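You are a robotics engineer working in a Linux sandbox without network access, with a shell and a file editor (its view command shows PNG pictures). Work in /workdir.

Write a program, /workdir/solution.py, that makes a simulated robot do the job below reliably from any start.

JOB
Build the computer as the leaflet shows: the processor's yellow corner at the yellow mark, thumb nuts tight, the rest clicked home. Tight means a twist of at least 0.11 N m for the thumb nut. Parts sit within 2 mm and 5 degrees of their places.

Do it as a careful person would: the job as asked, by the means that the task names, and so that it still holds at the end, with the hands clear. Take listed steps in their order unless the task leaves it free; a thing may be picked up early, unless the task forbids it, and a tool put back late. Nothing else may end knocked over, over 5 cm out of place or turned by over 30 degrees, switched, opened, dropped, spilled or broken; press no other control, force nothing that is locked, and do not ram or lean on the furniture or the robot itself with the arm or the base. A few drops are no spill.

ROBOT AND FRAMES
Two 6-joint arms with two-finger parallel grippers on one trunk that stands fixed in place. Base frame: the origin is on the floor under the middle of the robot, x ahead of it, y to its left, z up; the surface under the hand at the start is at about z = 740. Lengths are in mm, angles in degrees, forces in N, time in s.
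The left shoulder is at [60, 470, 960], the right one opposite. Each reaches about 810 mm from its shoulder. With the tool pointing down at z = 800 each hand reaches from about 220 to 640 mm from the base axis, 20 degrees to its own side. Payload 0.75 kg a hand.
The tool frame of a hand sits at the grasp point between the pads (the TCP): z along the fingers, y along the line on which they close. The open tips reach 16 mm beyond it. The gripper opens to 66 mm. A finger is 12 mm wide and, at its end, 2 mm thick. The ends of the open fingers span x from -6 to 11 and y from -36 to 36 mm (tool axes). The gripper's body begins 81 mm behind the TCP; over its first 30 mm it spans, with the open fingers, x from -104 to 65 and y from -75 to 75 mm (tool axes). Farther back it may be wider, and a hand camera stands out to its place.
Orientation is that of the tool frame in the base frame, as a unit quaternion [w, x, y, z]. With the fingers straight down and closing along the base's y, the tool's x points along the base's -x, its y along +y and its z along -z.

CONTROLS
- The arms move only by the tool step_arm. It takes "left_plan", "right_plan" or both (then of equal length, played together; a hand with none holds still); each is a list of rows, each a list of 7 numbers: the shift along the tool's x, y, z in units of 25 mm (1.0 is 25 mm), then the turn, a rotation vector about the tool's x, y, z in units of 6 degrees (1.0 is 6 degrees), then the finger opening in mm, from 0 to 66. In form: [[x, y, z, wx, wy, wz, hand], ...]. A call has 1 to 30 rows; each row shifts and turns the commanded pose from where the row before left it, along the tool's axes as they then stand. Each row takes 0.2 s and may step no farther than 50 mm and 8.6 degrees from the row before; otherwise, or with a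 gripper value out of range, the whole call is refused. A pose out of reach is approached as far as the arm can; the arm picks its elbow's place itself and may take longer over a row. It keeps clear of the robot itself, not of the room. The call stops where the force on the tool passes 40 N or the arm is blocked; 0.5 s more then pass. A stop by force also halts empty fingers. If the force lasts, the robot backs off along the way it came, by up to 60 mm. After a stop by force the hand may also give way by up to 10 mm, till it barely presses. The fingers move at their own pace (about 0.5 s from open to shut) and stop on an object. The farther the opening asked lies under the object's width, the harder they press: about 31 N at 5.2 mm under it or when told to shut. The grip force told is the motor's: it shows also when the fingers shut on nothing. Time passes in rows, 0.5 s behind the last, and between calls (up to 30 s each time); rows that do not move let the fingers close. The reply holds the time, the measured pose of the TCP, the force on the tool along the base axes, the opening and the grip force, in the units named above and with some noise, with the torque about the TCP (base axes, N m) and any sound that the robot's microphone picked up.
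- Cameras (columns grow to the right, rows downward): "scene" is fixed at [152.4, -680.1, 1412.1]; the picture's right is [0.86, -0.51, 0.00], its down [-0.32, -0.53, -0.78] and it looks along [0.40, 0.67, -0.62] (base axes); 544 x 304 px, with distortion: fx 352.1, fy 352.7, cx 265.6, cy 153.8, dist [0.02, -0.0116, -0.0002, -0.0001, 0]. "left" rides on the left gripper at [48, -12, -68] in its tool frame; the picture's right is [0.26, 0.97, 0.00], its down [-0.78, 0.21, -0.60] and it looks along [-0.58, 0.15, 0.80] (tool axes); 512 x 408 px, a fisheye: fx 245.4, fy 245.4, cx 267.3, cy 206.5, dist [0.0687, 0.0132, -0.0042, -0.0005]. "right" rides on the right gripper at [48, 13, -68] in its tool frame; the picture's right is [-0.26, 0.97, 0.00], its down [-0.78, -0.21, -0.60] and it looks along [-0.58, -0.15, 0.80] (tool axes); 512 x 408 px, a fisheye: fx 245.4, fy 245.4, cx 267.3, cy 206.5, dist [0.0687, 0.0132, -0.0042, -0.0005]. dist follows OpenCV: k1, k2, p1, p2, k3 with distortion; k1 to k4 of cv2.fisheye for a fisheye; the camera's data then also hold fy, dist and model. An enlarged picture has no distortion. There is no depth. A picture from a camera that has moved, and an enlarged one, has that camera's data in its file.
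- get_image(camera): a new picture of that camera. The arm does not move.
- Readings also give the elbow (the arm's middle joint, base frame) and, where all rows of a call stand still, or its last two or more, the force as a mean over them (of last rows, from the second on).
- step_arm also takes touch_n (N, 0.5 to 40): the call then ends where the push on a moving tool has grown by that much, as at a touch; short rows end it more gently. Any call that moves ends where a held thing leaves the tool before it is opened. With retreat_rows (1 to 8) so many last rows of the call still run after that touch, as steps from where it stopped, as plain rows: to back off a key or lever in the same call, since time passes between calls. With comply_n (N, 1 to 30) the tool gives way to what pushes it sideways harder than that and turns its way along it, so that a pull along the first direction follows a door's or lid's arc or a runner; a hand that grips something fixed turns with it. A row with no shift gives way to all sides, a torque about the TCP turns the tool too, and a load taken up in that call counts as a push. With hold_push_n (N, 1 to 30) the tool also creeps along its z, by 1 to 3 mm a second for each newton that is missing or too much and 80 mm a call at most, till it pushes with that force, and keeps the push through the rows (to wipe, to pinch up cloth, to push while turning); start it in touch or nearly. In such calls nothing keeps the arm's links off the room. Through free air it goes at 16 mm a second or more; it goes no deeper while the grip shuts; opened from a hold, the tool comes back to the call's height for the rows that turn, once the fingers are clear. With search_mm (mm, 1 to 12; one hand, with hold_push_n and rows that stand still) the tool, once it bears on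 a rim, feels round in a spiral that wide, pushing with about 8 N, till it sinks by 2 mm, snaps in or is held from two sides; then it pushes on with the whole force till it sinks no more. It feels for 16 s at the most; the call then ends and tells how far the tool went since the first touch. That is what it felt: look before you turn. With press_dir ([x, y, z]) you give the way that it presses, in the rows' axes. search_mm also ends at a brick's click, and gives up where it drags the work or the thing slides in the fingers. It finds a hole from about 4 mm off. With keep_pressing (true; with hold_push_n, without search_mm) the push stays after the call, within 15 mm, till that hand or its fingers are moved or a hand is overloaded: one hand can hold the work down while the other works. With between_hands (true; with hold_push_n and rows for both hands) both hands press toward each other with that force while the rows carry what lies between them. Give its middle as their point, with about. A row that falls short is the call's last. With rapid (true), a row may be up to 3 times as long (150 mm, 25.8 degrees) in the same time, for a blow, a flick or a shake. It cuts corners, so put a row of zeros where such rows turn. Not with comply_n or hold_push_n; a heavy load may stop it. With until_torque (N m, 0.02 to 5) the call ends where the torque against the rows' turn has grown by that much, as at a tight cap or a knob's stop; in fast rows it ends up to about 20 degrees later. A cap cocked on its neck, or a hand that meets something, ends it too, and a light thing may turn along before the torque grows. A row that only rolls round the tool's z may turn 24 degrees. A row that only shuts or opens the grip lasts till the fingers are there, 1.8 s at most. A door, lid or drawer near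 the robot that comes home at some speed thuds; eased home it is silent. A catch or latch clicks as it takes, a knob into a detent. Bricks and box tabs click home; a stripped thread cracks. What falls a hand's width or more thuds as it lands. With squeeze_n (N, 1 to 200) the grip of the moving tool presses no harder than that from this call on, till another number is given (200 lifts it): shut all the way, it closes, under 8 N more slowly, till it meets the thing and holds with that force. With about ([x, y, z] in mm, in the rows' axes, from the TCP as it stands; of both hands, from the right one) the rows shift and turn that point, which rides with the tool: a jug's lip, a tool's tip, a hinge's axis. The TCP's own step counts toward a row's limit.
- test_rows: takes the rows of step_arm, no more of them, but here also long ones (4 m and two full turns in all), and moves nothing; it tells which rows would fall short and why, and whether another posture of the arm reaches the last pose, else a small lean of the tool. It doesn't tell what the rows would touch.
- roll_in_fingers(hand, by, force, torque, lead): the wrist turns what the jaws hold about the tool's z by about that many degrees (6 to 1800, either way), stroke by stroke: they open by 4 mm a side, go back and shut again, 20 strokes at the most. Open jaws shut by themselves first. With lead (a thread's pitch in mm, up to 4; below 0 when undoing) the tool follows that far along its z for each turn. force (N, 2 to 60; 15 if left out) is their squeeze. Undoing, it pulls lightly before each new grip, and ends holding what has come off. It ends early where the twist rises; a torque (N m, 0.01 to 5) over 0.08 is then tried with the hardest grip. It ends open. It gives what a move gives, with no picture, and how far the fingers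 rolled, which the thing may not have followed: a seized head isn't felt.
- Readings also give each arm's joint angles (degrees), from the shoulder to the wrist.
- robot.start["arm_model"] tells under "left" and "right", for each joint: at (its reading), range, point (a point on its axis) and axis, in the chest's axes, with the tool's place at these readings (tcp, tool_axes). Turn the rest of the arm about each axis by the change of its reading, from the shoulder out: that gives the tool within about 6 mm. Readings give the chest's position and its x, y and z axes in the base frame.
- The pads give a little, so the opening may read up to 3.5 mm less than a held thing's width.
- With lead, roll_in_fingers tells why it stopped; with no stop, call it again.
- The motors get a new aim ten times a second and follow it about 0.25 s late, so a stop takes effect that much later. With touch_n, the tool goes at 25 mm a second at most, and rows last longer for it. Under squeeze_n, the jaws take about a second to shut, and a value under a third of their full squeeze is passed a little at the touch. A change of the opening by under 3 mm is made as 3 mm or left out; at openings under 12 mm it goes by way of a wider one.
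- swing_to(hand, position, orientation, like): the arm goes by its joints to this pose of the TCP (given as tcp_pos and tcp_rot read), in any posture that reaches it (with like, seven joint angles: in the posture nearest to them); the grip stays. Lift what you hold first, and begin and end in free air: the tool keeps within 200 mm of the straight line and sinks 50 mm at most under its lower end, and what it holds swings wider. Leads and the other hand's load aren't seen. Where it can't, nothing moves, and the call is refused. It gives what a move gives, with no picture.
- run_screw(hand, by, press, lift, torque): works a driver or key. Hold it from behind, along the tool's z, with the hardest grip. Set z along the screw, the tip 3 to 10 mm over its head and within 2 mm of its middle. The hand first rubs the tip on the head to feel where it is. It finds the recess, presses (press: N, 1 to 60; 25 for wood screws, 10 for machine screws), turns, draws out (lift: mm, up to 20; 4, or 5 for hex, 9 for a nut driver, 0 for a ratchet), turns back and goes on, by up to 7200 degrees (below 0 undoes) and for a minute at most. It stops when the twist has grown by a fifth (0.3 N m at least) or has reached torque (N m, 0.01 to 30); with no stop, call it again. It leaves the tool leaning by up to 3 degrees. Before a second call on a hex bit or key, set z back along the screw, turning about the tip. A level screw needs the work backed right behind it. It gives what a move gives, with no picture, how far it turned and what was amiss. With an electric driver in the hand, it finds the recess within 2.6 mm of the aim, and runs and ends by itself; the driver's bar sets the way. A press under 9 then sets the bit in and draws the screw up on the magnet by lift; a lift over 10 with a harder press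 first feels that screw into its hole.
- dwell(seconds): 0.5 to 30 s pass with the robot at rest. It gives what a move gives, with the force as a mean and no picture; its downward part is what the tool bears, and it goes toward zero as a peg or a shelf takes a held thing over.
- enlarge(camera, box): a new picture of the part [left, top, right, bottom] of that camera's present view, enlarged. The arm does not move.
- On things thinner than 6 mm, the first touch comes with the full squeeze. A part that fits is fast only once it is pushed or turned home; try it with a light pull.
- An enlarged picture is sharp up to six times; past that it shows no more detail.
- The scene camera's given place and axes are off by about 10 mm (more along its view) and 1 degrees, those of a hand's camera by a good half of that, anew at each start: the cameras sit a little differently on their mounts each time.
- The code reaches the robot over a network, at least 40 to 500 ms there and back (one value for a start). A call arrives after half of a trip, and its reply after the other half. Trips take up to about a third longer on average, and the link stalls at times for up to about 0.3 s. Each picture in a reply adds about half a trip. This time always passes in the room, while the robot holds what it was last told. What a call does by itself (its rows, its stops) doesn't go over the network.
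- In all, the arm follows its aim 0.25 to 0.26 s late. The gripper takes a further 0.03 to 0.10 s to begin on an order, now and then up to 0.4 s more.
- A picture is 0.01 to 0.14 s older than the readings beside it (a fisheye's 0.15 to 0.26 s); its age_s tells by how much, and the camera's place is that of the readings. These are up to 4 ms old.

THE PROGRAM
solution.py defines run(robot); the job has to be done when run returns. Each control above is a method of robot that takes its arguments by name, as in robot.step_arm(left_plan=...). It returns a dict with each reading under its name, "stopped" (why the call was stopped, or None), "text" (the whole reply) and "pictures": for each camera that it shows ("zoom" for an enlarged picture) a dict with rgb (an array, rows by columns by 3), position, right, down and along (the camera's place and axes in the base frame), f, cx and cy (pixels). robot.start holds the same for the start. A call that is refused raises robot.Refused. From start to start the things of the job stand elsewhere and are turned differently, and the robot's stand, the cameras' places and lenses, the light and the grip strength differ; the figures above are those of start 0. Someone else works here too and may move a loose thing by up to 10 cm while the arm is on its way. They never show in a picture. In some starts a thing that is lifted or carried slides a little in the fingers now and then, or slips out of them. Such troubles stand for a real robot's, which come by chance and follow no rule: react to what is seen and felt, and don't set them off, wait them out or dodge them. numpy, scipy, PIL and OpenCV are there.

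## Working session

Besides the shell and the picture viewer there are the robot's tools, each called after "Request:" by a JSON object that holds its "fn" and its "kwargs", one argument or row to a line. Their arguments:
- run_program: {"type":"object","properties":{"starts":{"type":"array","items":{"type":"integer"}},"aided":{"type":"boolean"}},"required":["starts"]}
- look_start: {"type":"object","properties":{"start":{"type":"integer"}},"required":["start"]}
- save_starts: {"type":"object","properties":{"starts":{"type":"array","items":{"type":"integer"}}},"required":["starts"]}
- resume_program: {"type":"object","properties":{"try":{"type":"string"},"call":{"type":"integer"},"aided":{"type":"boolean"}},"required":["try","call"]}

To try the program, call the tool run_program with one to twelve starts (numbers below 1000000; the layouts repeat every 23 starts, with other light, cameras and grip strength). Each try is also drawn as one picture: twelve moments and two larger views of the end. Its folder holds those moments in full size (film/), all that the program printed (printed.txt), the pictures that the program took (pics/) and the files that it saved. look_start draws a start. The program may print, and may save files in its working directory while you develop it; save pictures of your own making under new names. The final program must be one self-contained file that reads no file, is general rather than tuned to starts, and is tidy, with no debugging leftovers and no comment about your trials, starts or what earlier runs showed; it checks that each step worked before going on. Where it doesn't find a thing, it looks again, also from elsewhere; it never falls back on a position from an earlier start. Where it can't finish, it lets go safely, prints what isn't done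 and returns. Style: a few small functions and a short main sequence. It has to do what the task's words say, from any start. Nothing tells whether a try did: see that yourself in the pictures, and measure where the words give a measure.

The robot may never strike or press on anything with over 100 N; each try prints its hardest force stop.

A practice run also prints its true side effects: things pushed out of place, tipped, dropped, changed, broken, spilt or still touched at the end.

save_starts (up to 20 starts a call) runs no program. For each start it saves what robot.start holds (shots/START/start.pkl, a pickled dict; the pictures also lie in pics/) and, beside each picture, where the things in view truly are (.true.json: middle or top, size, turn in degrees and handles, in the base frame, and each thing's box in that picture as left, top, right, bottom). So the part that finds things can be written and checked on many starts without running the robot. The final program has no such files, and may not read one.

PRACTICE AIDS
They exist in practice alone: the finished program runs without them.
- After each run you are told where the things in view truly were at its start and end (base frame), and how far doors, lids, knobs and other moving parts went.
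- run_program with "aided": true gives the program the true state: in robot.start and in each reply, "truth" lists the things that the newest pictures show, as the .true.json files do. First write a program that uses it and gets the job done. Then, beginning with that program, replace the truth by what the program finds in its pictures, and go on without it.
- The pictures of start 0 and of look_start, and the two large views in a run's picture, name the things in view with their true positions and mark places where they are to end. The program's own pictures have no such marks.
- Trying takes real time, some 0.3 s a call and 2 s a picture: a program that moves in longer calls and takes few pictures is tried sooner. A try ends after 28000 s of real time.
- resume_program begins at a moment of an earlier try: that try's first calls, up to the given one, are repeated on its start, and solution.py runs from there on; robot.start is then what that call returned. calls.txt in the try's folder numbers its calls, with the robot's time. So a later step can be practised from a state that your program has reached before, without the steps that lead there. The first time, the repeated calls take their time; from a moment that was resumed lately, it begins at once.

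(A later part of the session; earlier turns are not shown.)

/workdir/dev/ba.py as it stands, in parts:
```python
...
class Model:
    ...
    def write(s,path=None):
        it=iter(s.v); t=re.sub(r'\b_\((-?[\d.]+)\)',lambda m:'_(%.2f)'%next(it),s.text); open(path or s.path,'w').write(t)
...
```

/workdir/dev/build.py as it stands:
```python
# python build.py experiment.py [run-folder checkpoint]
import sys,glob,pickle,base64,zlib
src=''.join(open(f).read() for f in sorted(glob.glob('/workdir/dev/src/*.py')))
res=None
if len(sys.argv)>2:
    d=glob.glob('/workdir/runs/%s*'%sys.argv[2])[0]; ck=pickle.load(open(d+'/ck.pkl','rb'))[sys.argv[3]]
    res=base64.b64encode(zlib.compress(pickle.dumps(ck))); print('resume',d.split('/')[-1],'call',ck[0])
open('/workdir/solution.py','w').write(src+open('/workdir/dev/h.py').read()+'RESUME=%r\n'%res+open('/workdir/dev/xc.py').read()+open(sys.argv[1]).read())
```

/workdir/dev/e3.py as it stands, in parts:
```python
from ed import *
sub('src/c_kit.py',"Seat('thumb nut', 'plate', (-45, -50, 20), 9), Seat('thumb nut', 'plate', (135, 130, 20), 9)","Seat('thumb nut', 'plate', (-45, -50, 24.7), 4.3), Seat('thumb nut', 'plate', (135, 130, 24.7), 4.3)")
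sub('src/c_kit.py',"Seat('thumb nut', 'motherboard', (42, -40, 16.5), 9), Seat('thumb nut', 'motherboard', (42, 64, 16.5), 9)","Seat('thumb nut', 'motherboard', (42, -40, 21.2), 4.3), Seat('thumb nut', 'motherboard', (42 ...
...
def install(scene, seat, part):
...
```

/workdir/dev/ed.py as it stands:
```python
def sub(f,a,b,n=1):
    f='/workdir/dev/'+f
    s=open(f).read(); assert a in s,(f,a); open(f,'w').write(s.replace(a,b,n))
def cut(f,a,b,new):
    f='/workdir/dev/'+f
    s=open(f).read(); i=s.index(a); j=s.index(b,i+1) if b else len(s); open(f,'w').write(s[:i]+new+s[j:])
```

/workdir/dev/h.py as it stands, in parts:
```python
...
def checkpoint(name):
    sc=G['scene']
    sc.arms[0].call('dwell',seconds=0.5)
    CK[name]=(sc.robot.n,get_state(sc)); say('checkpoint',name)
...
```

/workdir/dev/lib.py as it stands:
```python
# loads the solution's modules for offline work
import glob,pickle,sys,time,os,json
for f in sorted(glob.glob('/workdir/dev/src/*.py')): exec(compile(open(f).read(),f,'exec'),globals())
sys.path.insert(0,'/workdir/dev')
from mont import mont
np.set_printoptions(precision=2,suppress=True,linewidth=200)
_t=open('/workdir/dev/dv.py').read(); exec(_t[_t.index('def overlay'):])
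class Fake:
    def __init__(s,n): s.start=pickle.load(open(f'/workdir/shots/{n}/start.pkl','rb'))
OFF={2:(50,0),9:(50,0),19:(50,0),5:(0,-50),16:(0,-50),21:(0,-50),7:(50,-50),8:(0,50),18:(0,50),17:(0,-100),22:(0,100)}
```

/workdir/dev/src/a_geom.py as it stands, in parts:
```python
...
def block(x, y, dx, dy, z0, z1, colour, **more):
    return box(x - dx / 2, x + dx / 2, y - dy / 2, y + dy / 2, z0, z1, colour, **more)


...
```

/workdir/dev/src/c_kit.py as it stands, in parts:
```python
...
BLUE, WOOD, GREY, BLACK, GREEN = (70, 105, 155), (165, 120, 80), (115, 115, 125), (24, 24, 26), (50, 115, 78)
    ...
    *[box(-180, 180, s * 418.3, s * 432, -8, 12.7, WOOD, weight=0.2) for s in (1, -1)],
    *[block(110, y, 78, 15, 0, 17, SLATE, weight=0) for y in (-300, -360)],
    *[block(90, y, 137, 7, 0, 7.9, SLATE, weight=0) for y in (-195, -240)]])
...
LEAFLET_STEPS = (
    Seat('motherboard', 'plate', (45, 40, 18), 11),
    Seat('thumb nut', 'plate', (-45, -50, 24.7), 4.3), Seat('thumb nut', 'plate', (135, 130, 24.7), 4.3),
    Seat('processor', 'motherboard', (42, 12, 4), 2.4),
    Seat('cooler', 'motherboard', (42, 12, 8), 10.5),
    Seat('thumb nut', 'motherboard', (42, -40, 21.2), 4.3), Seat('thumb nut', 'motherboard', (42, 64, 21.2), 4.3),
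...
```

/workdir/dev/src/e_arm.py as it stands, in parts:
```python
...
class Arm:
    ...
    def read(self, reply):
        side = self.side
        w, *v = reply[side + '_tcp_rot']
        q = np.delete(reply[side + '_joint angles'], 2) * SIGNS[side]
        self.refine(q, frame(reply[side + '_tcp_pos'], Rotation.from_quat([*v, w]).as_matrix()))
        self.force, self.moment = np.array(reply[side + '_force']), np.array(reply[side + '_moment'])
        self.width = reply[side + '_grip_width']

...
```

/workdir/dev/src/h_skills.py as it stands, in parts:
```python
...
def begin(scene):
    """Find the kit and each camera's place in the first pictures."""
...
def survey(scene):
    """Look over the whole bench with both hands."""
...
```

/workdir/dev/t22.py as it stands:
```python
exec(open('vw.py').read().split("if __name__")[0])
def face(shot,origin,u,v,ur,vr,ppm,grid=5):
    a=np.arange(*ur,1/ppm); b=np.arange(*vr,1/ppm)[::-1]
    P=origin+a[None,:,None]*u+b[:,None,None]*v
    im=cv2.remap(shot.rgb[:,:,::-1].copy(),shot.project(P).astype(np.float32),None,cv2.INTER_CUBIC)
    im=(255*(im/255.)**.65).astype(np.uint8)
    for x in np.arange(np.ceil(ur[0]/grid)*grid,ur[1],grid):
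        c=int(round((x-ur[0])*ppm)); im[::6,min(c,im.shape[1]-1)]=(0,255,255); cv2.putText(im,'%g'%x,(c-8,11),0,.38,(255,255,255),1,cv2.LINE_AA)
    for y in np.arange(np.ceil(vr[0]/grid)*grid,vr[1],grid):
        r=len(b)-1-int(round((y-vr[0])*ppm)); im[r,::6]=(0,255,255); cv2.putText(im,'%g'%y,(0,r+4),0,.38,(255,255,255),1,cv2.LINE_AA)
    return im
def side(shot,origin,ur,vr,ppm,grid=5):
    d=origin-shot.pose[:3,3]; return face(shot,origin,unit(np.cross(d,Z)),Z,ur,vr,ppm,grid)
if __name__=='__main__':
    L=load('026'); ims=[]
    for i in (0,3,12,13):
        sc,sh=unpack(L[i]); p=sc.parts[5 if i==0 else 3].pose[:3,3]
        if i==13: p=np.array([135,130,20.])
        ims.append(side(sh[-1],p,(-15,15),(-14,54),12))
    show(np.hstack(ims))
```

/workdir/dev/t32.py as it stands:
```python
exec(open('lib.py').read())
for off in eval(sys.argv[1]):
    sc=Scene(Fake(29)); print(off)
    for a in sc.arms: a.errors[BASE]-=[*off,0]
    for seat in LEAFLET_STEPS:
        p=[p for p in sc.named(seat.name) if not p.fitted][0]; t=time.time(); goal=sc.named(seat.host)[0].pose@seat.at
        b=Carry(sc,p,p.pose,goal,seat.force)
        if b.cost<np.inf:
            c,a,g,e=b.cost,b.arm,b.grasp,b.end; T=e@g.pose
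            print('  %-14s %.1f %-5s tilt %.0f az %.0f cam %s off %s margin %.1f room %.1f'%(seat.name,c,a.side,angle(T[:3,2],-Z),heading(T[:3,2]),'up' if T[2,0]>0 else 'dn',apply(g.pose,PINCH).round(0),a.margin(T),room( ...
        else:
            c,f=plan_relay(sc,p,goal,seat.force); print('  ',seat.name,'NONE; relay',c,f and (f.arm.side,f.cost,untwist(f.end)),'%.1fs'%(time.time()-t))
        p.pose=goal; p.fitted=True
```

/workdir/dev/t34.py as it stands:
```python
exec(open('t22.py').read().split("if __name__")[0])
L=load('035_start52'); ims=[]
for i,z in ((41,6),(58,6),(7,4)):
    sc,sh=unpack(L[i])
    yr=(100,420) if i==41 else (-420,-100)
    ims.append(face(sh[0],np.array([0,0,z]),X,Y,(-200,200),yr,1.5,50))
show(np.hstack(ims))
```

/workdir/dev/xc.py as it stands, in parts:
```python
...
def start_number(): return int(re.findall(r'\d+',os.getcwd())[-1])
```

View /workdir/v/a.png

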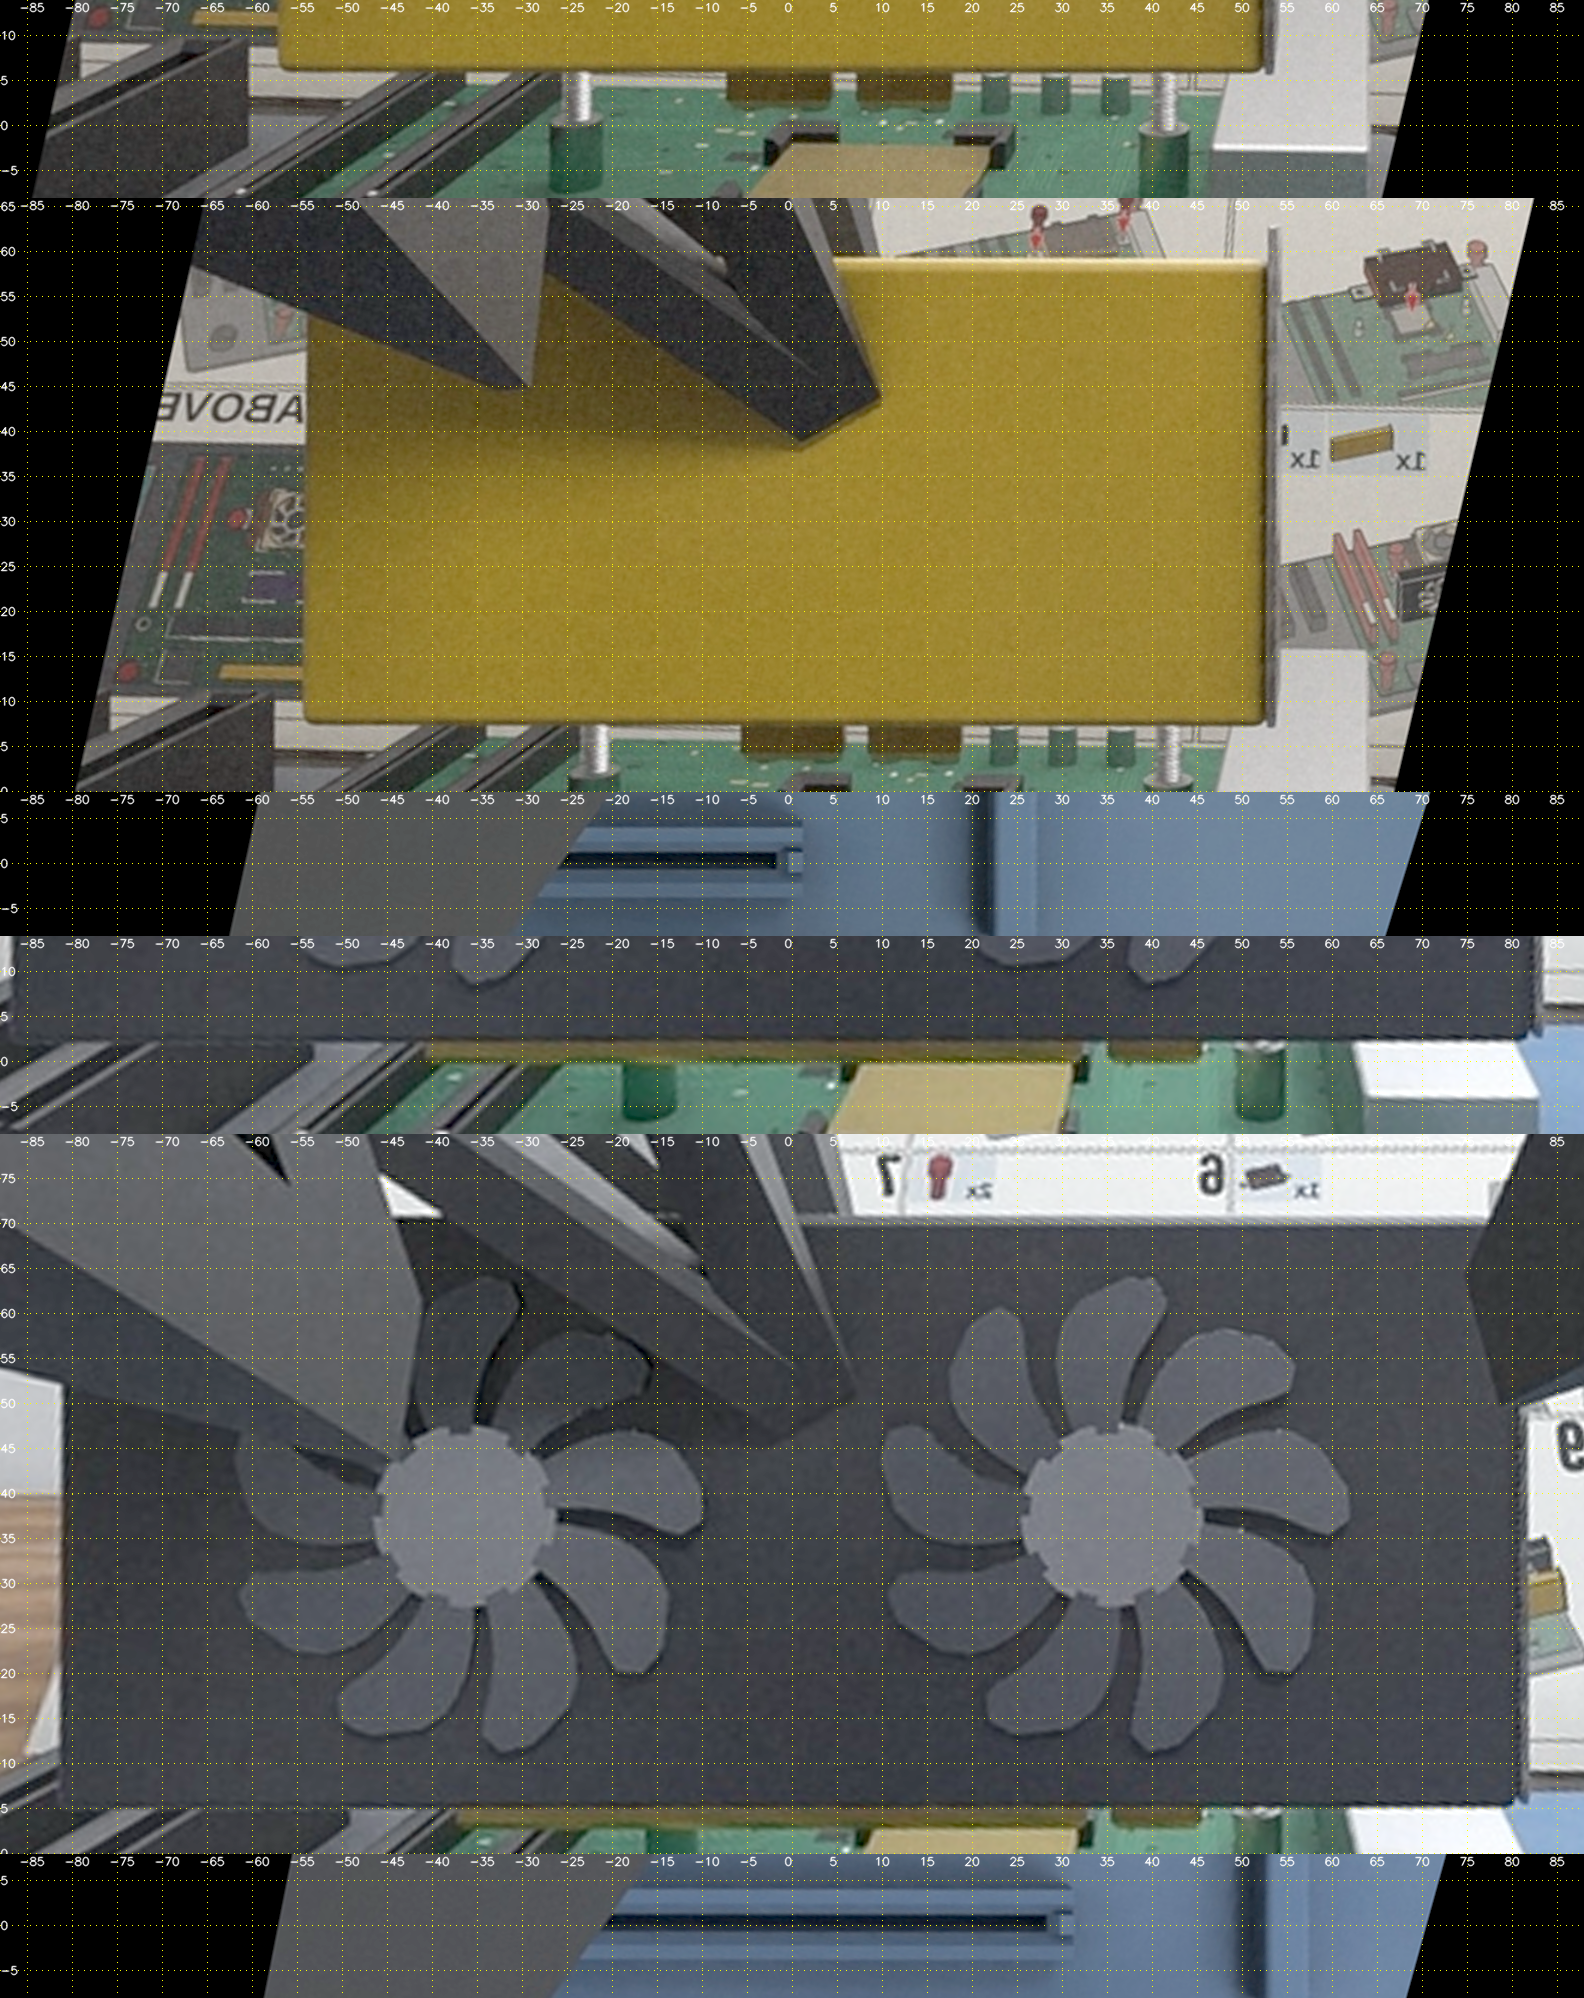

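```bash
cd /workdir/dev; python - <<'EOF'
s=open('vw.py').read(); t=open('t22.py').read()
open('vl.py','w').write(s[:s.index('if __name__')]+t[t.index('def face'):t.index("if __name__=='__main__'")])
EOF
sed -i '1s/.*/exec(open("vl.py").read())/' t34.py; rm /workdir/v/a.png; python t34.py
```

```text
(no output)
```

View /workdir/v/a.png

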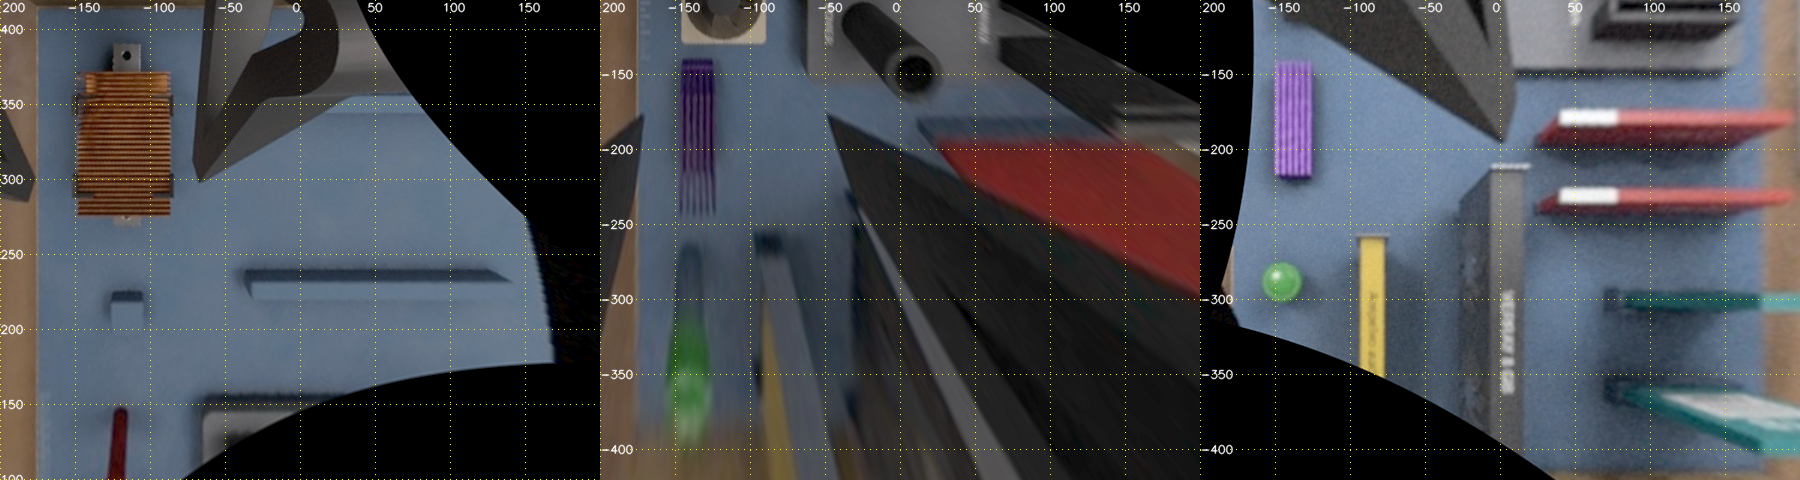

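```bash
cd /workdir/dev; python - <<'EOF'
from ed import *
sub('src/c_kit.py',"""    *[block(110, y, 78, 15""","""    block(-115, 210, 20, 20, 0, 10, BLUE, weight=0), *[block(50, y, 170, 10, 0, 12, BLUE, weight=0) for y in (230, 350)],
    *[block(110, y, 78, 15""")
EOF
cat > x7.py <<'EOF'
def experiment(scene):
    k=start_number()
    begin(scene); survey(scene)
    for p in scene.parts[4:8]: p.sure=False
    scene.parts[7].seen=False
    job={52:[(9,10),(10,11)],75:[(11,12),(12,13)],98:[(3,2),(4,3),(5,4),(6,5)],121:[(7,9),(13,14)],144:[(3,2),(4,3),(8,8),(7,9)]}[k]
    for s,p in [(0,1)]+job:
        install(scene,LEAFLET_STEPS[s],scene.parts[p]); checkpoint('in%d'%p)
EOF
python t32.py '[(0,0)]' | sed -n 5,6p; python build.py x7.py
```

```text
  processor      2.8 left  tilt 50 az 0 cam dn off [0. 0. 6.] margin 4.1 room 1.3 0.3s
  cooler         3.8 left  tilt 45 az -90 cam dn off [ 0. 20. 25.] margin 1.0 room 4.5 0.0s
```

Request:
{"fn": "run_program", "kwargs": {
  "starts": [52,75,98,121,144]
}}

```text
start 52: the program ran to its end; ended at 107 s after 55 calls; force stops 0; side effects: none; picture: runs/040_start52/film.png
truly, at the start (base frame, mm): green motherboard middle [550.0, 270.0, 775.0], turned -90.0 degrees; processor middle [385.0, 190.0, 760.0], turned -90.0 degrees; copper cooler middle [385.0, 310.0, 766.0], turned -90.0 degrees; thumb nut middle [380.0, 115.0, 769.0], turned -90.0 degrees; thumb nut middle [380.0, 63.0, 769.0], turned -90.0 degrees; thumb nut middle [380.0, 11.0, 769.0], turned -90.0 degrees; thumb nut middle [318.0, -50.0, 753.0], turned -169.0 degrees; cooler fan middle [380.0, -110.0, 755.0], turned -90.0 degrees; purple heat sink middle [365.0, -205.0, 755.0], turned -90.0 degrees; memory stick middle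 [590.0, -215.0, 768.0], turned -90.0 degrees; memory stick middle [590.0, -260.0, 768.0], turned -90.0 degrees; graphics card middle [480.0, -338.0, 787.0], turned -90.0 degrees; sound card middle [415.0, -341.0, 780.0], turned -90.0 degrees; teal drive middle [610.0, -320.0, 798.0], turned -90.0 degrees; teal drive middle [610.0, -380.0, 798.0], turned -90.0 degrees; green power button middle [360.0, -310.0, 761.0], turned -90.0 degrees
truly, at the end (base frame, mm): green motherboard middle [551.0, 268.0, 775.0], turned -89.0 degrees; processor middle [385.0, 190.0, 760.0], turned -90.0 degrees; copper cooler middle [385.0, 310.0, 766.0], turned -90.0 degrees; thumb nut middle [380.0, 115.0, 769.0], turned -90.0 degrees; thumb nut middle [380.0, 63.0, 769.0], turned -90.0 degrees; thumb nut middle [380.0, 11.0, 769.0], turned -90.0 degrees; thumb nut middle [317.0, -50.0, 753.0], turned -174.0 degrees; cooler fan middle [380.0, -110.0, 755.0], turned -90.0 degrees; memory stick middle [590.0, -215.0, 768.0], turned -90.0 degrees; memory stick middle [590.0, -260.0, 768.0], turned -90.0 degrees; graphics card middle [480.0, -337.0, 787.0], turned -90.0 degrees; sound card middle [415.0, -341.0, 780.0], turned -90.0 degrees; teal drive middle [610.0, -320.0, 798.0], turned -90.0 degrees; teal drive middle [610.0, -380.0, 798.0], turned -90.0 degrees; green power button middle [360.0, -310.0, 761.0], turned -90.0 degrees; computer frame middle [545.0, -20.0, 764.0], turned -90.0 degrees
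e %s arm stopped: %s' % (self.side, reply['stopped']))
<run_path>.Trouble: the left arm stopped: stopped in row 9 (left hand): the held thing left the tool; the commanded pose is now the measured one

start 75: the program ran to its end; ended at 397 s after 314 calls; force stops 0; side effects: none; picture: runs/040_start75/film.png
truly, at the start (base frame, mm): green motherboard middle [550.0, 270.0, 775.0], turned -90.0 degrees; processor middle [385.0, 190.0, 760.0], turned -90.0 degrees; copper cooler middle [385.0, 310.0, 766.0], turned -90.0 degrees; thumb nut middle [380.0, 115.0, 769.0], turned -90.0 degrees; thumb nut middle [380.0, 63.0, 769.0], turned -90.0 degrees; thumb nut middle [380.0, 11.0, 769.0], turned -90.0 degrees; thumb nut middle [318.0, -50.0, 753.0], turned -169.0 degrees; cooler fan middle [380.0, -110.0, 755.0], turned -90.0 degrees; purple heat sink middle [365.0, -205.0, 755.0], turned -90.0 degrees; memory stick middle [590.0, -215.0, 768.0], turned -90.0 degrees; memory stick middle [590.0, -260.0, 768.0], turned -90.0 degrees; graphics card middle [480.0, -337.0, 787.0], turned -90.0 degrees; sound card middle [415.0, -341.0, 780.0], turned -90.0 degrees; teal drive middle [610.0, -320.0, 798.0], turned -90.0 degrees; teal drive middle [610.0, -380.0, 798.0], turned -90.0 degrees; green power button middle [360.0, -310.0, 761.0], turned -90.0 degrees
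truly, at the end (base frame, mm): green motherboard middle [545.0, 20.0, 781.0], turned -90.0 degrees; processor middle [385.0, 190.0, 760.0], turned -90.0 degrees; copper cooler middle [385.0, 310.0, 766.0], turned -90.0 degrees; thumb nut middle [380.0, 115.0, 769.0], turned -90.0 degrees; thumb nut middle [380.0, 63.0, 769.0], turned -90.0 degrees; thumb nut middle [380.0, 11.0, 769.0], turned -90.0 degrees; thumb nut middle [317.0, -48.0, 753.0], turned 137.0 degrees; cooler fan middle [380.0, -110.0, 755.0], turned -90.0 degrees; purple heat sink middle [365.0, -205.0, 755.0], turned -90.0 degrees; memory stick middle [590.0, -215.0, 768.0], turned -90.0 degrees; memory stick middle [590.0, -260.0, 768.0], turned -90.0 degrees; graphics card middle [493.0, 33.0, 808.0], turned -90.0 degrees; sound card middle [457.0, 60.0, 801.0], turned -90.0 degrees; teal drive middle [610.0, -320.0, 798.0], turned -90.0 degrees; teal drive middle [610.0, -380.0, 798.0], turned -90.0 degrees; green power button middle [360.0, -310.0, 761.0], turned -90.0 degrees

start 98: the program ran to its end; ended at 543 s after 577 calls; force stops 0; side effects: pc cpu is still touched; picture: runs/040_start98/film.png
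truly, at the start (base frame, mm): green motherboard middle [550.0, 270.0, 775.0], turned -90.0 degrees; processor middle [385.0, 190.0, 760.0], turned -90.0 degrees; copper cooler middle [385.0, 310.0, 766.0], turned -90.0 degrees; thumb nut middle [380.0, 115.0, 769.0], turned -90.0 degrees; thumb nut middle [380.0, 63.0, 769.0], turned -90.0 degrees; thumb nut middle [380.0, 11.0, 769.0], turned -90.0 degrees; thumb nut middle [318.0, -50.0, 753.0], turned -169.0 degrees; cooler fan middle [380.0, -110.0, 755.0], turned -90.0 degrees; purple heat sink middle [365.0, -205.0, 755.0], turned -90.0 degrees; memory stick middle [590.0, -215.0, 768.0], turned -90.0 degrees; memory stick middle [590.0, -260.0, 768.0], turned -90.0 degrees; graphics card middle [480.0, -337.0, 787.0], turned -90.0 degrees; sound card middle [415.0, -341.0, 780.0], turned -90.0 degrees; teal drive middle [610.0, -320.0, 798.0], turned -90.0 degrees; teal drive middle [610.0, -380.0, 798.0], turned -90.0 degrees; green power button middle [360.0, -310.0, 761.0], turned -90.0 degrees
truly, at the end (base frame, mm): green motherboard middle [544.0, 21.0, 781.0], turned -90.0 degrees; processor middle [587.0, 33.0, 776.0], turned -90.0 degrees; copper cooler middle [385.0, 310.0, 766.0], turned -90.0 degrees; thumb nut middle [380.0, 115.0, 769.0], turned -90.0 degrees; thumb nut middle [380.0, 63.0, 769.0], turned -90.0 degrees; thumb nut middle [380.0, 11.0, 769.0], turned -90.0 degrees; thumb nut middle [316.0, -48.0, 753.0], turned 137.0 degrees; cooler fan middle [380.0, -110.0, 755.0], turned -90.0 degrees; purple heat sink middle [365.0, -205.0, 755.0], turned -90.0 degrees; memory stick middle [590.0, -215.0, 768.0], turned -90.0 degrees; memory stick middle [590.0, -260.0, 768.0],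 turned -90.0 degrees; graphics card middle [480.0, -337.0, 787.0], turned -90.0 degrees; sound card middle [415.0, -341.0, 780.0], turned -90.0 degrees; teal drive middle [610.0, -320.0, 798.0], turned -90.0 degrees; teal drive middle [610.0, -380.0, 798.0], turned -90.0 degrees; green power button middle [360.0, -310.0, 761.0], turned -90.0 degrees
most recent call last):
  File "solution.py", line 1327, in insert
    raise Trouble('the %s does not go into its place' % part.kind.name)
<run_path>.Trouble: the processor does not go into its place

start 121: the program ran to its end; ended at 516 s after 427 calls; force stops 0; side effects: pc sink is still touched; picture: runs/040_start121/film.png
truly, at the start (base frame, mm): green motherboard middle [550.0, 270.0, 775.0], turned -90.0 degrees; processor middle [385.0, 190.0, 760.0], turned -90.0 degrees; copper cooler middle [385.0, 310.0, 766.0], turned -90.0 degrees; thumb nut middle [380.0, 115.0, 769.0], turned -90.0 degrees; thumb nut middle [380.0, 63.0, 769.0], turned -90.0 degrees; thumb nut middle [380.0, 11.0, 769.0], turned -90.0 degrees; thumb nut middle [318.0, -50.0, 753.0], turned -169.0 degrees; cooler fan middle [380.0, -110.0, 755.0], turned -90.0 degrees; purple heat sink middle [365.0, -205.0, 755.0], turned -90.0 degrees; memory stick middle [590.0, -215.0, 768.0], turned -90.0 degrees; memory stick middle [590.0, -260.0, 768.0], turned -90.0 degrees; graphics card middle [480.0, -337.0, 787.0], turned -90.0 degrees; sound card middle [415.0, -341.0, 780.0], turned -90.0 degrees; teal drive middle [610.0, -320.0, 798.0], turned -90.0 degrees; teal drive middle [610.0, -380.0, 798.0], turned -90.0 degrees; green power button middle [360.0, -310.0, 761.0], turned -90.0 degrees
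truly, at the end (base frame, mm): green motherboard middle [545.0, 20.0, 781.0], turned -90.0 degrees; processor middle [385.0, 190.0, 760.0], turned -90.0 degrees; copper cooler middle [385.0, 310.0, 766.0], turned -90.0 degrees; thumb nut middle [380.0, 115.0, 769.0], turned -90.0 degrees; thumb nut middle [380.0, 63.0, 769.0], turned -90.0 degrees; thumb nut middle [380.0, 11.0, 769.0], turned -90.0 degrees; thumb nut middle [316.0, -48.0, 753.0], turned 137.0 degrees; cooler fan middle [380.0, -110.0, 755.0], turned -90.0 degrees; purple heat sink middle [527.0, 45.0, 782.0], turned 91.0 degrees; memory stick middle [590.0, -215.0, 768.0], turned -90.0 degrees; memory stick middle [590.0, -260.0, 768.0], turned -90.0 degrees; graphics card middle [480.0, -337.0, 787.0], turned -90.0 degrees; sound card middle [415.0, -341.0, 780.0], turned -90.0 degrees; teal drive middle [610.0, -320.0, 798.0], turned -90.0 degrees; teal drive middle [610.0, -380.0, 798.0], turned -90.0 degrees; green power button middle [360.0, -310.0, 761.0], turned -90.0 degrees
most recent call last):
  File "solution.py", line 1327, in insert
    raise Trouble('the %s does not go into its place' % part.kind.name)
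<run_path>.Trouble: the heat sink does not go into its place

start 144: the program ran to its end; ended at 831 s after 819 calls; force stops 0; side effects: pc sink is still touched; pc main is still touched; picture: runs/040_start144/film.png
truly, at the start (base frame, mm): green motherboard middle [550.0, 270.0, 775.0], turned -90.0 degrees; processor middle [385.0, 190.0, 760.0], turned -90.0 degrees; copper cooler middle [385.0, 310.0, 766.0], turned -90.0 degrees; thumb nut middle [380.0, 115.0, 769.0], turned -90.0 degrees; thumb nut middle [380.0, 63.0, 769.0], turned -90.0 degrees; thumb nut middle [380.0, 11.0, 769.0], turned -90.0 degrees; thumb nut middle [318.0, -50.0, 753.0], turned -169.0 degrees; cooler fan middle [380.0, -110.0, 755.0], turned -90.0 degrees; purple heat sink middle [365.0, -205.0, 755.0], turned -90.0 degrees; memory stick middle [590.0, -215.0, 768.0], turned -90.0 degrees; memory stick middle [590.0, -260.0, 768.0], turned -90.0 degrees; graphics card middle [480.0, -337.0, 787.0], turned -90.0 degrees; sound card middle [415.0, -341.0, 780.0], turned -90.0 degrees; teal drive middle [610.0, -320.0, 798.0], turned -90.0 degrees; teal drive middle [610.0, -380.0, 798.0], turned -90.0 degrees; green power button middle [360.0, -310.0, 761.0], turned -90.0 degrees
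truly, at the end (base frame, mm): green motherboard middle [545.0, 24.0, 781.0], turned -90.0 degrees; processor middle [587.0, 36.0, 772.0], turned -89.0 degrees; copper cooler middle [587.0, 36.0, 793.0], turned -90.0 degrees; thumb nut middle [380.0, 117.0, 769.0], turned -90.0 degrees; thumb nut middle [380.0, 65.0, 769.0], turned -90.0 degrees; thumb nut middle [380.0, 13.0, 769.0], turned -90.0 degrees; thumb nut middle [315.0, -44.0, 752.0], turned 125.0 degrees; cooler fan middle [587.0, 36.0, 814.0], turned 0.0 degrees; purple heat sink middle [523.0, 55.0, 785.0], turned -90.0 degrees; memory stick middle [590.0, -213.0, 768.0], turned -90.0 degrees; memory stick middle [590.0, -258.0, 768.0], turned -90.0 degrees; graphics card middle [480.0, -335.0, 787.0], turned -90.0 degrees; sound card middle [415.0, -338.0, 780.0], turned -90.0 degrees; teal drive middle [610.0, -318.0, 798.0], turned -90.0 degrees; teal drive middle [610.0, -378.0, 798.0], turned -90.0 degrees; green power button middle [360.0, -308.0, 761.0], turned -90.0 degrees
most recent call last):
  File "solution.py", line 1327, in insert
    raise Trouble('the %s does not go into its place' % part.kind.name)
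<run_path>.Trouble: the heat sink does not go into its place
```

```bash
cd /workdir/runs; tail -n +9 040_start52/say.txt | cut -c1-200 | head -14; echo; tail -n +9 040_start75/say.txt | grep -v "settled\|pick look\|at grasp\|gripped" | cut -c1-170
```

```text
[32 70s] INSTALL motherboard left 0.29 [ 12.12  88.1   24.51   0.   165.     0.  ] 15.0 11.826200710035934
[36 77s] build 0.68 [-0.38 -1.49  0.    0.   -0.   -0.29]
[44 87s] pick look 0.85 [ 50.18 289.43  12.02  -0.22  -0.12  -0.19]
[48 93s] pick look 0.75 [ 50.03 289.62  12.    -0.21  -0.3   -0.2 ]
[49 97s] at grasp True [-0.6  -0.25  0.73  0.03  0.23 -0.18]
[50 98s] gripped 23.8 [-0.42  0.2  -0.06  0.09  0.05 -0.2 ] [-1.1 -1.   6. ]
[54 102s] lifted True 23.8 [-0.36  0.45 -0.64 -0.04  0.13 -0.07] [ 49.88 290.26  34.73  -0.32   0.15  -0.  ] [ 0.5 -0.7 -5.1]
   #55 step_arm: heard: thud | stopped in row 9 (left hand): the held thing left the tool; the commanded pose is now the measured one
Traceback (most recent call last):
  File "solution.py", line 1504, in run
    experiment(G['scene'])
    ~~~~~~~~~~^^^^^^^^^^^^
  File "solution.py", line 1518, in experiment
    install(scene,LEAFLET_STEPS[s],scene.parts[p]); checkpoint('in%d'%p)

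[33 63s] INSTALL motherboard left 0.29 [ 12.12  88.1   24.51   0.   165.     0.  ] 15.0 11.97407156254718
[37 70s] build 0.74 [ 0.33 -1.98  0.01  0.   -0.   -0.09]
[54 91s] lifted True 23.5 [-0.26  0.17 -0.42 -0.01  0.03  0.01] [ 50.68 291.14  34.47  -0.19   0.15   0.29] [ 1.4  0.8 -4. ]
[63 106s] sight True True [ 0.63  1.09 24.75 -0.12  0.84  0.01] [ 0.67  1.24 22.6   0.24  0.76  0.17]
[74 116s] sight True True [-1.38 -0.21 15.14 -0.05  0.27 -0.33] [-0.35  0.64 16.69  0.06 -0.07 -0.2 ]
[80 123s] peck 0 [-0.32 -1.41 11.01 -0.99 -1.02 -0.16] [ 3.3 -3.9 -2.7]
[87 131s] peck 1 [ 1.66 -1.49 10.77 -0.48 -0.44  0.14] [ 3.4 -1.8  3.5]
[100 144s] peck 2 [ 0.7  -0.47 11.06 -1.38 -1.29 -0.31] [ 3.9 -1.5 -2.3]
[107 150s] sight True True [-0.12 -0.63 10.83 -1.6  -1.19 -0.35] [ 0.78 -0.23 10.61 -1.37 -1.4  -0.26]
[115 158s] sight True True [-1.77 -1.16 13.12 -0.45  0.49 -0.03] [-1.44 -1.34 12.78 -0.31  0.38 -0.05]
[124 166s] sight True True [-0.29 -0.27 15.9   0.    0.06 -0.09] [-0.01 -0.19 15.74  0.14 -0.01 -0.11]
[130 173s] peck 3 [ 0.59 -0.8  10.13 -0.14 -0.19 -0.04] [ 4.1 -4.1 -0.1]
[142 185s] peck 4 [ 1.39  0.97  9.39 -0.97 -1.45  0.32] [-4.3  3.1  6.6]
[149 191s] sight True True [-1.31  3.14  3.01 -0.59 -1.33  0.03] [-0.92  3.53  2.83 -0.41 -1.43  0.1 ]
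[155 199s] peck 5 [ 1.03  1.59 -1.51  0.24 -0.13  0.36] [-2.7  4.3  7.4]
[162 205s] sight True True [ 0.2   1.77 -0.99 -0.13  0.15  0.13] [ 0.44  2.36 -0.67  0.07  0.02  0.15]
[171 214s] DONE motherboard True False [ 0.01  0.68  0.56 -0.08 -0.18  0.09]
[172 217s] checkpoint in1
[172 217s] INSTALL sound card right 0.65 [   0.    -13.03   49.55 -107.28 -107.28  -33.83] 35.0 13.257646396334927
[177 227s] build 0.74 [-0.18  1.93  0.02 -0.01 -0.   -0.14]
[197 256s] lifted True 11.2 [-0.96  7.36 -0.04  4.31 -0.06 -0.65] [ -88.31 -307.1    26.21    4.49    0.52    0.24] [ 1.1 -0.1 -2.2]
[206 269s] sight True True [-2.28  5.11 14.45  0.73 -1.51  0.53] [-2.41  1.67 12.21 -5.12 -0.95  1.77]
[216 279s] sight True True [ 1.06  2.23 10.7   1.86 -0.64 -0.79] [ 0.87  0.37 12.76  2.04  0.34 -1.13]
[223 286s] sight True True [ 0.4   1.5   9.75  1.32 -0.99 -0.02] [-0.01 -0.27  9.51 -0.23 -0.06 -0.04]
[231 295s] peck 0 [-0.31  2.49  1.88  0.68 -0.32  0.52] [4.  6.6 1.3]
[232 296s] press 8 [-1.04  2.53 -0.23  0.39 -0.52  0.61] [0.1 2.1 9.7] 11.0 56.02
   #233 step_arm: heard: snap
[233 298s] press 14 [-0.95  3.24 -1.52  0.32 -0.67  0.74] [ 0.4  3.5 16.6] 11.2 56.28
[242 307s] DONE sound card True True [-0.33  0.59 -0.75 -0.04  0.12  0.63]
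[243 310s] checkpoint in12
[243 310s] INSTALL graphics card right 0.71 [   0.     -8.03   61.55 -107.28 -107.28  -33.83] 35.0 11.43512243000366
[247 316s] build 0.7 [-0.17 -0.24  0.01 -0.01 -0.    0.27]
[266 340s] lifted True 16.5 [-0.95  1.64 -0.25  1.78 -0.2  -0.29] [ -24.19 -310.42   23.49    1.93    0.41    0.01] [ 0.4  0.3 -4.6]
[275 353s] sight True True [-5.23  1.93 13.65 -1.24  0.3   0.82] [-4.71  1.1  14.66 -1.46  0.14  0.88]
[286 364s] sight True True [-0.14  0.46  9.46  0.31  0.19 -0.19] [ 0.09 -0.21 10.39  0.07  0.04 -0.12]
[294 373s] peck 0 [-0.21 -0.09  6.13  0.47 -0.18 -0.57] [ 5.1  3.7 -1.6]
[302 382s] peck 1 [-0.53  2.03  2.66  0.34  0.08  0.1 ] [-3.4  0.1  0.4]
[303 384s] press 8 [-0.6   2.02  1.87  0.32  0.13  0.02] [ 0.7  0.6 10.2] 16.5 58.48
   #304 step_arm: heard: snap
[304 385s] press 14 [-0.49  2.22  0.78  0.32  0.1  -0.08] [ 0.2  1.9 16.3] 16.5 58.55
[313 394s] DONE graphics card True True [-0.01  1.51  0.59  0.4   0.02 -0.1 ]
[314 397s] checkpoint in13
[314 397s] end
```

```bash
cd /workdir/runs; tail -n +9 040_start98/say.txt | grep -v "settled\|pick look\|at grasp\|gripped" | cut -c1-150
```

```text
[32 58s] INSTALL motherboard left 0.29 [ 12.12  88.1   24.51   0.   165.     0.  ] 15.0 12.078485139188729
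[36 63s] build 0.77 [ 0.36 -2.44  0.01  0.    0.    0.08]
[55 82s] lifted True 23.8 [-0.4  -0.17  0.04 -0.18  0.03  0.04] [ 49.46 289.98  33.8   -0.68   0.46   0.07] [-0.3 -1.2 -5.6]
[64 96s] sight True True [-0.5   1.04 24.2   0.56  0.05  0.11] [ 1.11  1.6  23.35  0.86 -0.06  0.31]
[75 105s] sight True True [ 0.99  0.23 16.42 -0.3   0.1  -0.03] [ 1.88  0.53 16.78 -0.2  -0.09  0.06]
[85 112s] sight True True [-0.73  0.34 16.64 -0.11  0.18 -0.02] [ 0.08  0.37 16.77 -0.04  0.05  0.04]
[95 121s] peck 0 [ 1.05 -1.55 10.71 -0.86 -0.88  0.2 ] [ 3.8 -1.9  0.6]
[102 128s] peck 1 [ 2.15 -1.76 10.17 -0.58 -0.57 -0.04] [ 0.  -0.9  4.6]
[110 135s] peck 2 [-1.11 -1.86 10.48 -0.48 -0.55 -0.53] [ 3.3 -2.4 -5. ]
[117 140s] sight True True [-2.21 -1.44 10.57 -0.92 -0.61 -0.64] [-1.35 -0.82 10.64 -0.75 -0.74 -0.52]
[125 146s] sight True True [-0.67  0.57 11.44 -0.14  0.25  0.02] [-0.12  0.44 11.29 -0.06  0.17  0.04]
[135 154s] sight True True [-1.21  0.41 14.84  0.34  0.13 -0.09] [-0.91  0.62 15.22  0.41  0.01 -0.03]
[145 162s] sight True True [ 0.74 -2.73 17.75 -0.35 -0.06  0.09] [ 1.43 -2.13 18.47 -0.17 -0.21  0.14]
[155 169s] sight True True [-0.    1.12 16.18  0.04  0.21  0.45] [ 0.67  1.61 16.43  0.16  0.13  0.56]
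[168 181s] peck 3 [-0.11 -0.36 11.39 -0.86 -0.77 -0.1 ] [ 3.3 -1.4 -1.6]
[174 187s] peck 4 [ 0.77 -0.99 10.69  0.12 -0.36 -0.39] [ 5.3 -4.2 -0.7]
[187 198s] peck 5 [ 1.53 -0.31 11.26 -0.92 -0.94  0.7 ] [ 2.7 -2.1 -2.8]
[194 203s] sight True True [ 0.05  1.85  8.77 -1.15  0.3   0.63] [ 1.01  2.16  8.47 -1.08  0.31  0.71]
[202 209s] sight True True [-1.66  0.61 12.27  0.13  0.54 -0.14] [-1.28  0.65 12.1   0.2   0.55 -0.12]
[212 217s] sight True True [-0.31  0.55 15.45  0.25 -0.21  0.18] [-0.4   0.76 15.23  0.35 -0.12  0.18]
[222 225s] peck 6 [ 0.67 -0.52 10.6  -0.28 -0.58  0.33] [ 4.5 -1.9  3.3]
[227 230s] peck 7 [ 1.41  0.18 10.66 -0.2  -0.17  0.14] [ 0.6 -1.7  2.9]
[243 244s] peck 8 [ 0.69  1.32  0.57 -1.23 -1.81 -0.38] [-7.8  7.5  5. ]
[250 249s] sight True True [-0.4   0.47 -0.37 -0.41 -0.13 -0.52] [ 0.04  1.31  0.54 -0.28 -0.18 -0.47]
[259 257s] DONE motherboard True False [-0.08  1.11 -0.09  0.31 -0.3  -0.48]
[260 259s] checkpoint in1
[260 259s] INSTALL processor left 2.68 [ -5.86   0.    14.92   0.   130.     0.  ] 50.0 4.865127896149005
[265 270s] build 0.72 [-0.2   2.1  -0.    0.    0.   -0.24]
[286 293s] lifted True 36.5 [-0.58  0.12  0.8   1.48 -0.25  0.09] [-114.67  211.25   37.42    1.41   -0.55    0.16] [ 1.2 -2.  -2.6]
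[295 304s] sight True True [-0.57 -3.16 18.29  0.29 -0.41 -0.45] [-1.32 -3.66 18.29  0.28 -0.37 -0.44]
[302 310s] sight True True [-0.47 -0.33  8.26  0.17 -0.2   0.22] [-0.16 -0.5   8.12  0.14 -0.18  0.15]
[316 322s] peck 0 [-0.15 -1.57  3.41  0.44 -0.03 -0.19] [ 2.8 -4.2  1. ]
[325 330s] peck 1 [ 1.01 -0.81  7.49 -0.6  -0.4   0.55] [ 2.1 -2.5 -2. ]
[336 339s] peck 2 [-0.09 -0.39  3.68 -0.   -0.86 -0.39] [ 1.8 -3.   1. ]
[343 344s] sight True True [-0.34 -0.19  3.7  -0.13 -0.73 -0.42] [-0.09 -0.37  3.58 -0.18 -0.73 -0.6 ]
[351 351s] sight True True [ 0.05  0.76  4.   -0.14  0.25  0.09] [ 0.53  0.69  3.85 -0.13  0.23  0.15]
[360 358s] sight True True [-0.33 -0.4   8.62 -0.29 -0.09  0.51] [-0.21 -0.72  8.48 -0.33 -0.05  0.41]
[370 367s] peck 3 [ 0.39 -0.57  3.22 -0.16 -0.64 -0.31] [ 2.7 -3.6  2.6]
[380 376s] peck 4 [-0.27  0.96  3.98 -0.07 -0.33  0.24] [ 2.3 -2.4 -1.7]
[395 389s] peck 5 [ 0.99  0.24  2.26  0.34 -0.45  0.17] [ 1.3 -1.8  3. ]
[402 394s] sight True True [ 0.64  1.21  2.47  0.39 -0.53  0.15] [ 0.61  0.86  2.37  0.39 -0.54  0.13]
[410 400s] sight True True [ 0.04  1.2   2.93  0.11  0.2  -0.22] [ 0.39  1.1   2.81  0.12  0.19 -0.17]
[418 407s] sight True True [-0.05 -0.7   8.38  0.1  -0.27 -0.22] [ 0.2  -0.36  8.42  0.12 -0.27  0.07]
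[429 416s] peck 6 [ 0.94 -1.91  4.2  -0.67 -0.79 -0.21] [-0.3  1.1 -0.6]
[439 425s] peck 7 [ 1.23 -1.09  4.24 -0.73 -0.65 -0.65] [ 1.9 -2.5 -2.1]
[448 434s] peck 8 [-0.08 -1.46  3.52  0.32 -0.35 -0.69] [-0.2 -1.   5.3]
[455 438s] sight True True [-0.23 -0.98  3.45  0.53 -0.51 -1.13] [-0.38 -1.21  3.41  0.46 -0.49 -1.4 ]
[463 445s] sight True True [-0.55  0.27  3.68  0.42  0.22 -0.18] [-0.05  0.03  3.48  0.38  0.21 -0.29]
[471 452s] sight True True [-1.12 -0.57  6.61 -0.21  0.36  0.02] [-0.92 -0.83  6.46 -0.23  0.38 -0.05]
[480 460s] peck 9 [ 0.06  1.02  3.56 -0.88 -0.33 -1.11] [ 0.7 -3.5 -0.6]
[490 469s] peck 10 [ 1.81 -1.21  3.44  0.74  0.08 -0.19] [-0.4 -1.1  3.6]
[495 474s] peck 11 [-0.57 -0.7   3.54 -0.17 -0.96 -0.7 ] [ 2.8 -4.3  1.9]
[502 479s] sight True True [-0.35 -1.1   3.71 -0.09 -1.1  -1.32] [-0.23 -1.18  3.65 -0.09 -1.1  -1.15]
[510 485s] sight True True [-0.35  1.75  3.89  0.04 -0.18  0.05] [ 0.22  1.65  3.71  0.05 -0.19  0.15]
[520 493s] sight True True [ 0.03 -0.16  7.63 -0.11  0.01  0.24] [ 0.01 -0.54  7.5  -0.16  0.05  0.1 ]
[531 503s] peck 12 [-0.11 -0.98  3.35  0.48 -0.52 -0.36] [ 1.2 -2.1  3.6]
[540 511s] peck 13 [ 1.43 -0.12  3.67 -1.1  -1.45  0.6 ] [-2.9  2.6  0.8]
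[552 522s] peck 14 [ 0.11 -0.72  3.88 -0.85 -0.61 -0.04] [ 1.9 -3.6 -1.7]
[559 526s] sight True True [ 0.16 -0.14  3.9  -0.67 -0.61 -0.22] [ 0.49 -0.33  3.76 -0.69 -0.62 -0.22]
[567 533s] sight True True [ 0.46 -0.3   6.99 -0.31 -0.04  0.41] [ 0.63 -0.63  6.83 -0.33 -0.01  0.34]
[575 540s] peck 15 [ 1.04 -1.09  3.54  0.32 -0.13 -0.57] [ 3.3 -3.7  0.3]
Traceback (most recent call last):
  File "solution.py", line 1504, in run
    experiment(G['scene'])
    ~~~~~~~~~~^^^^^^^^^^^^
  File "solution.py", line 1518, in experiment
    install(scene,LEAFLET_STEPS[s],scene.parts[p]); checkpoint('in%d'%p)
    ~~~~~~~^^^^^^^^^^^^^^^^^^^^^^^^^^^^^^^^^^^^^^^
  File "solution.py", line 1391, in install
    insert(scene, arm, seat, goal, host)
    ~~~~~~^^^^^^^^^^^^^^^^^^^^^^^^^^^^^^
  File "solution.py", line 1327, in insert
    raise Trouble('the %s does not go into its place' % part.kind.name)
<run_path>.Trouble: the processor does not go into its place

[577 543s] end
```

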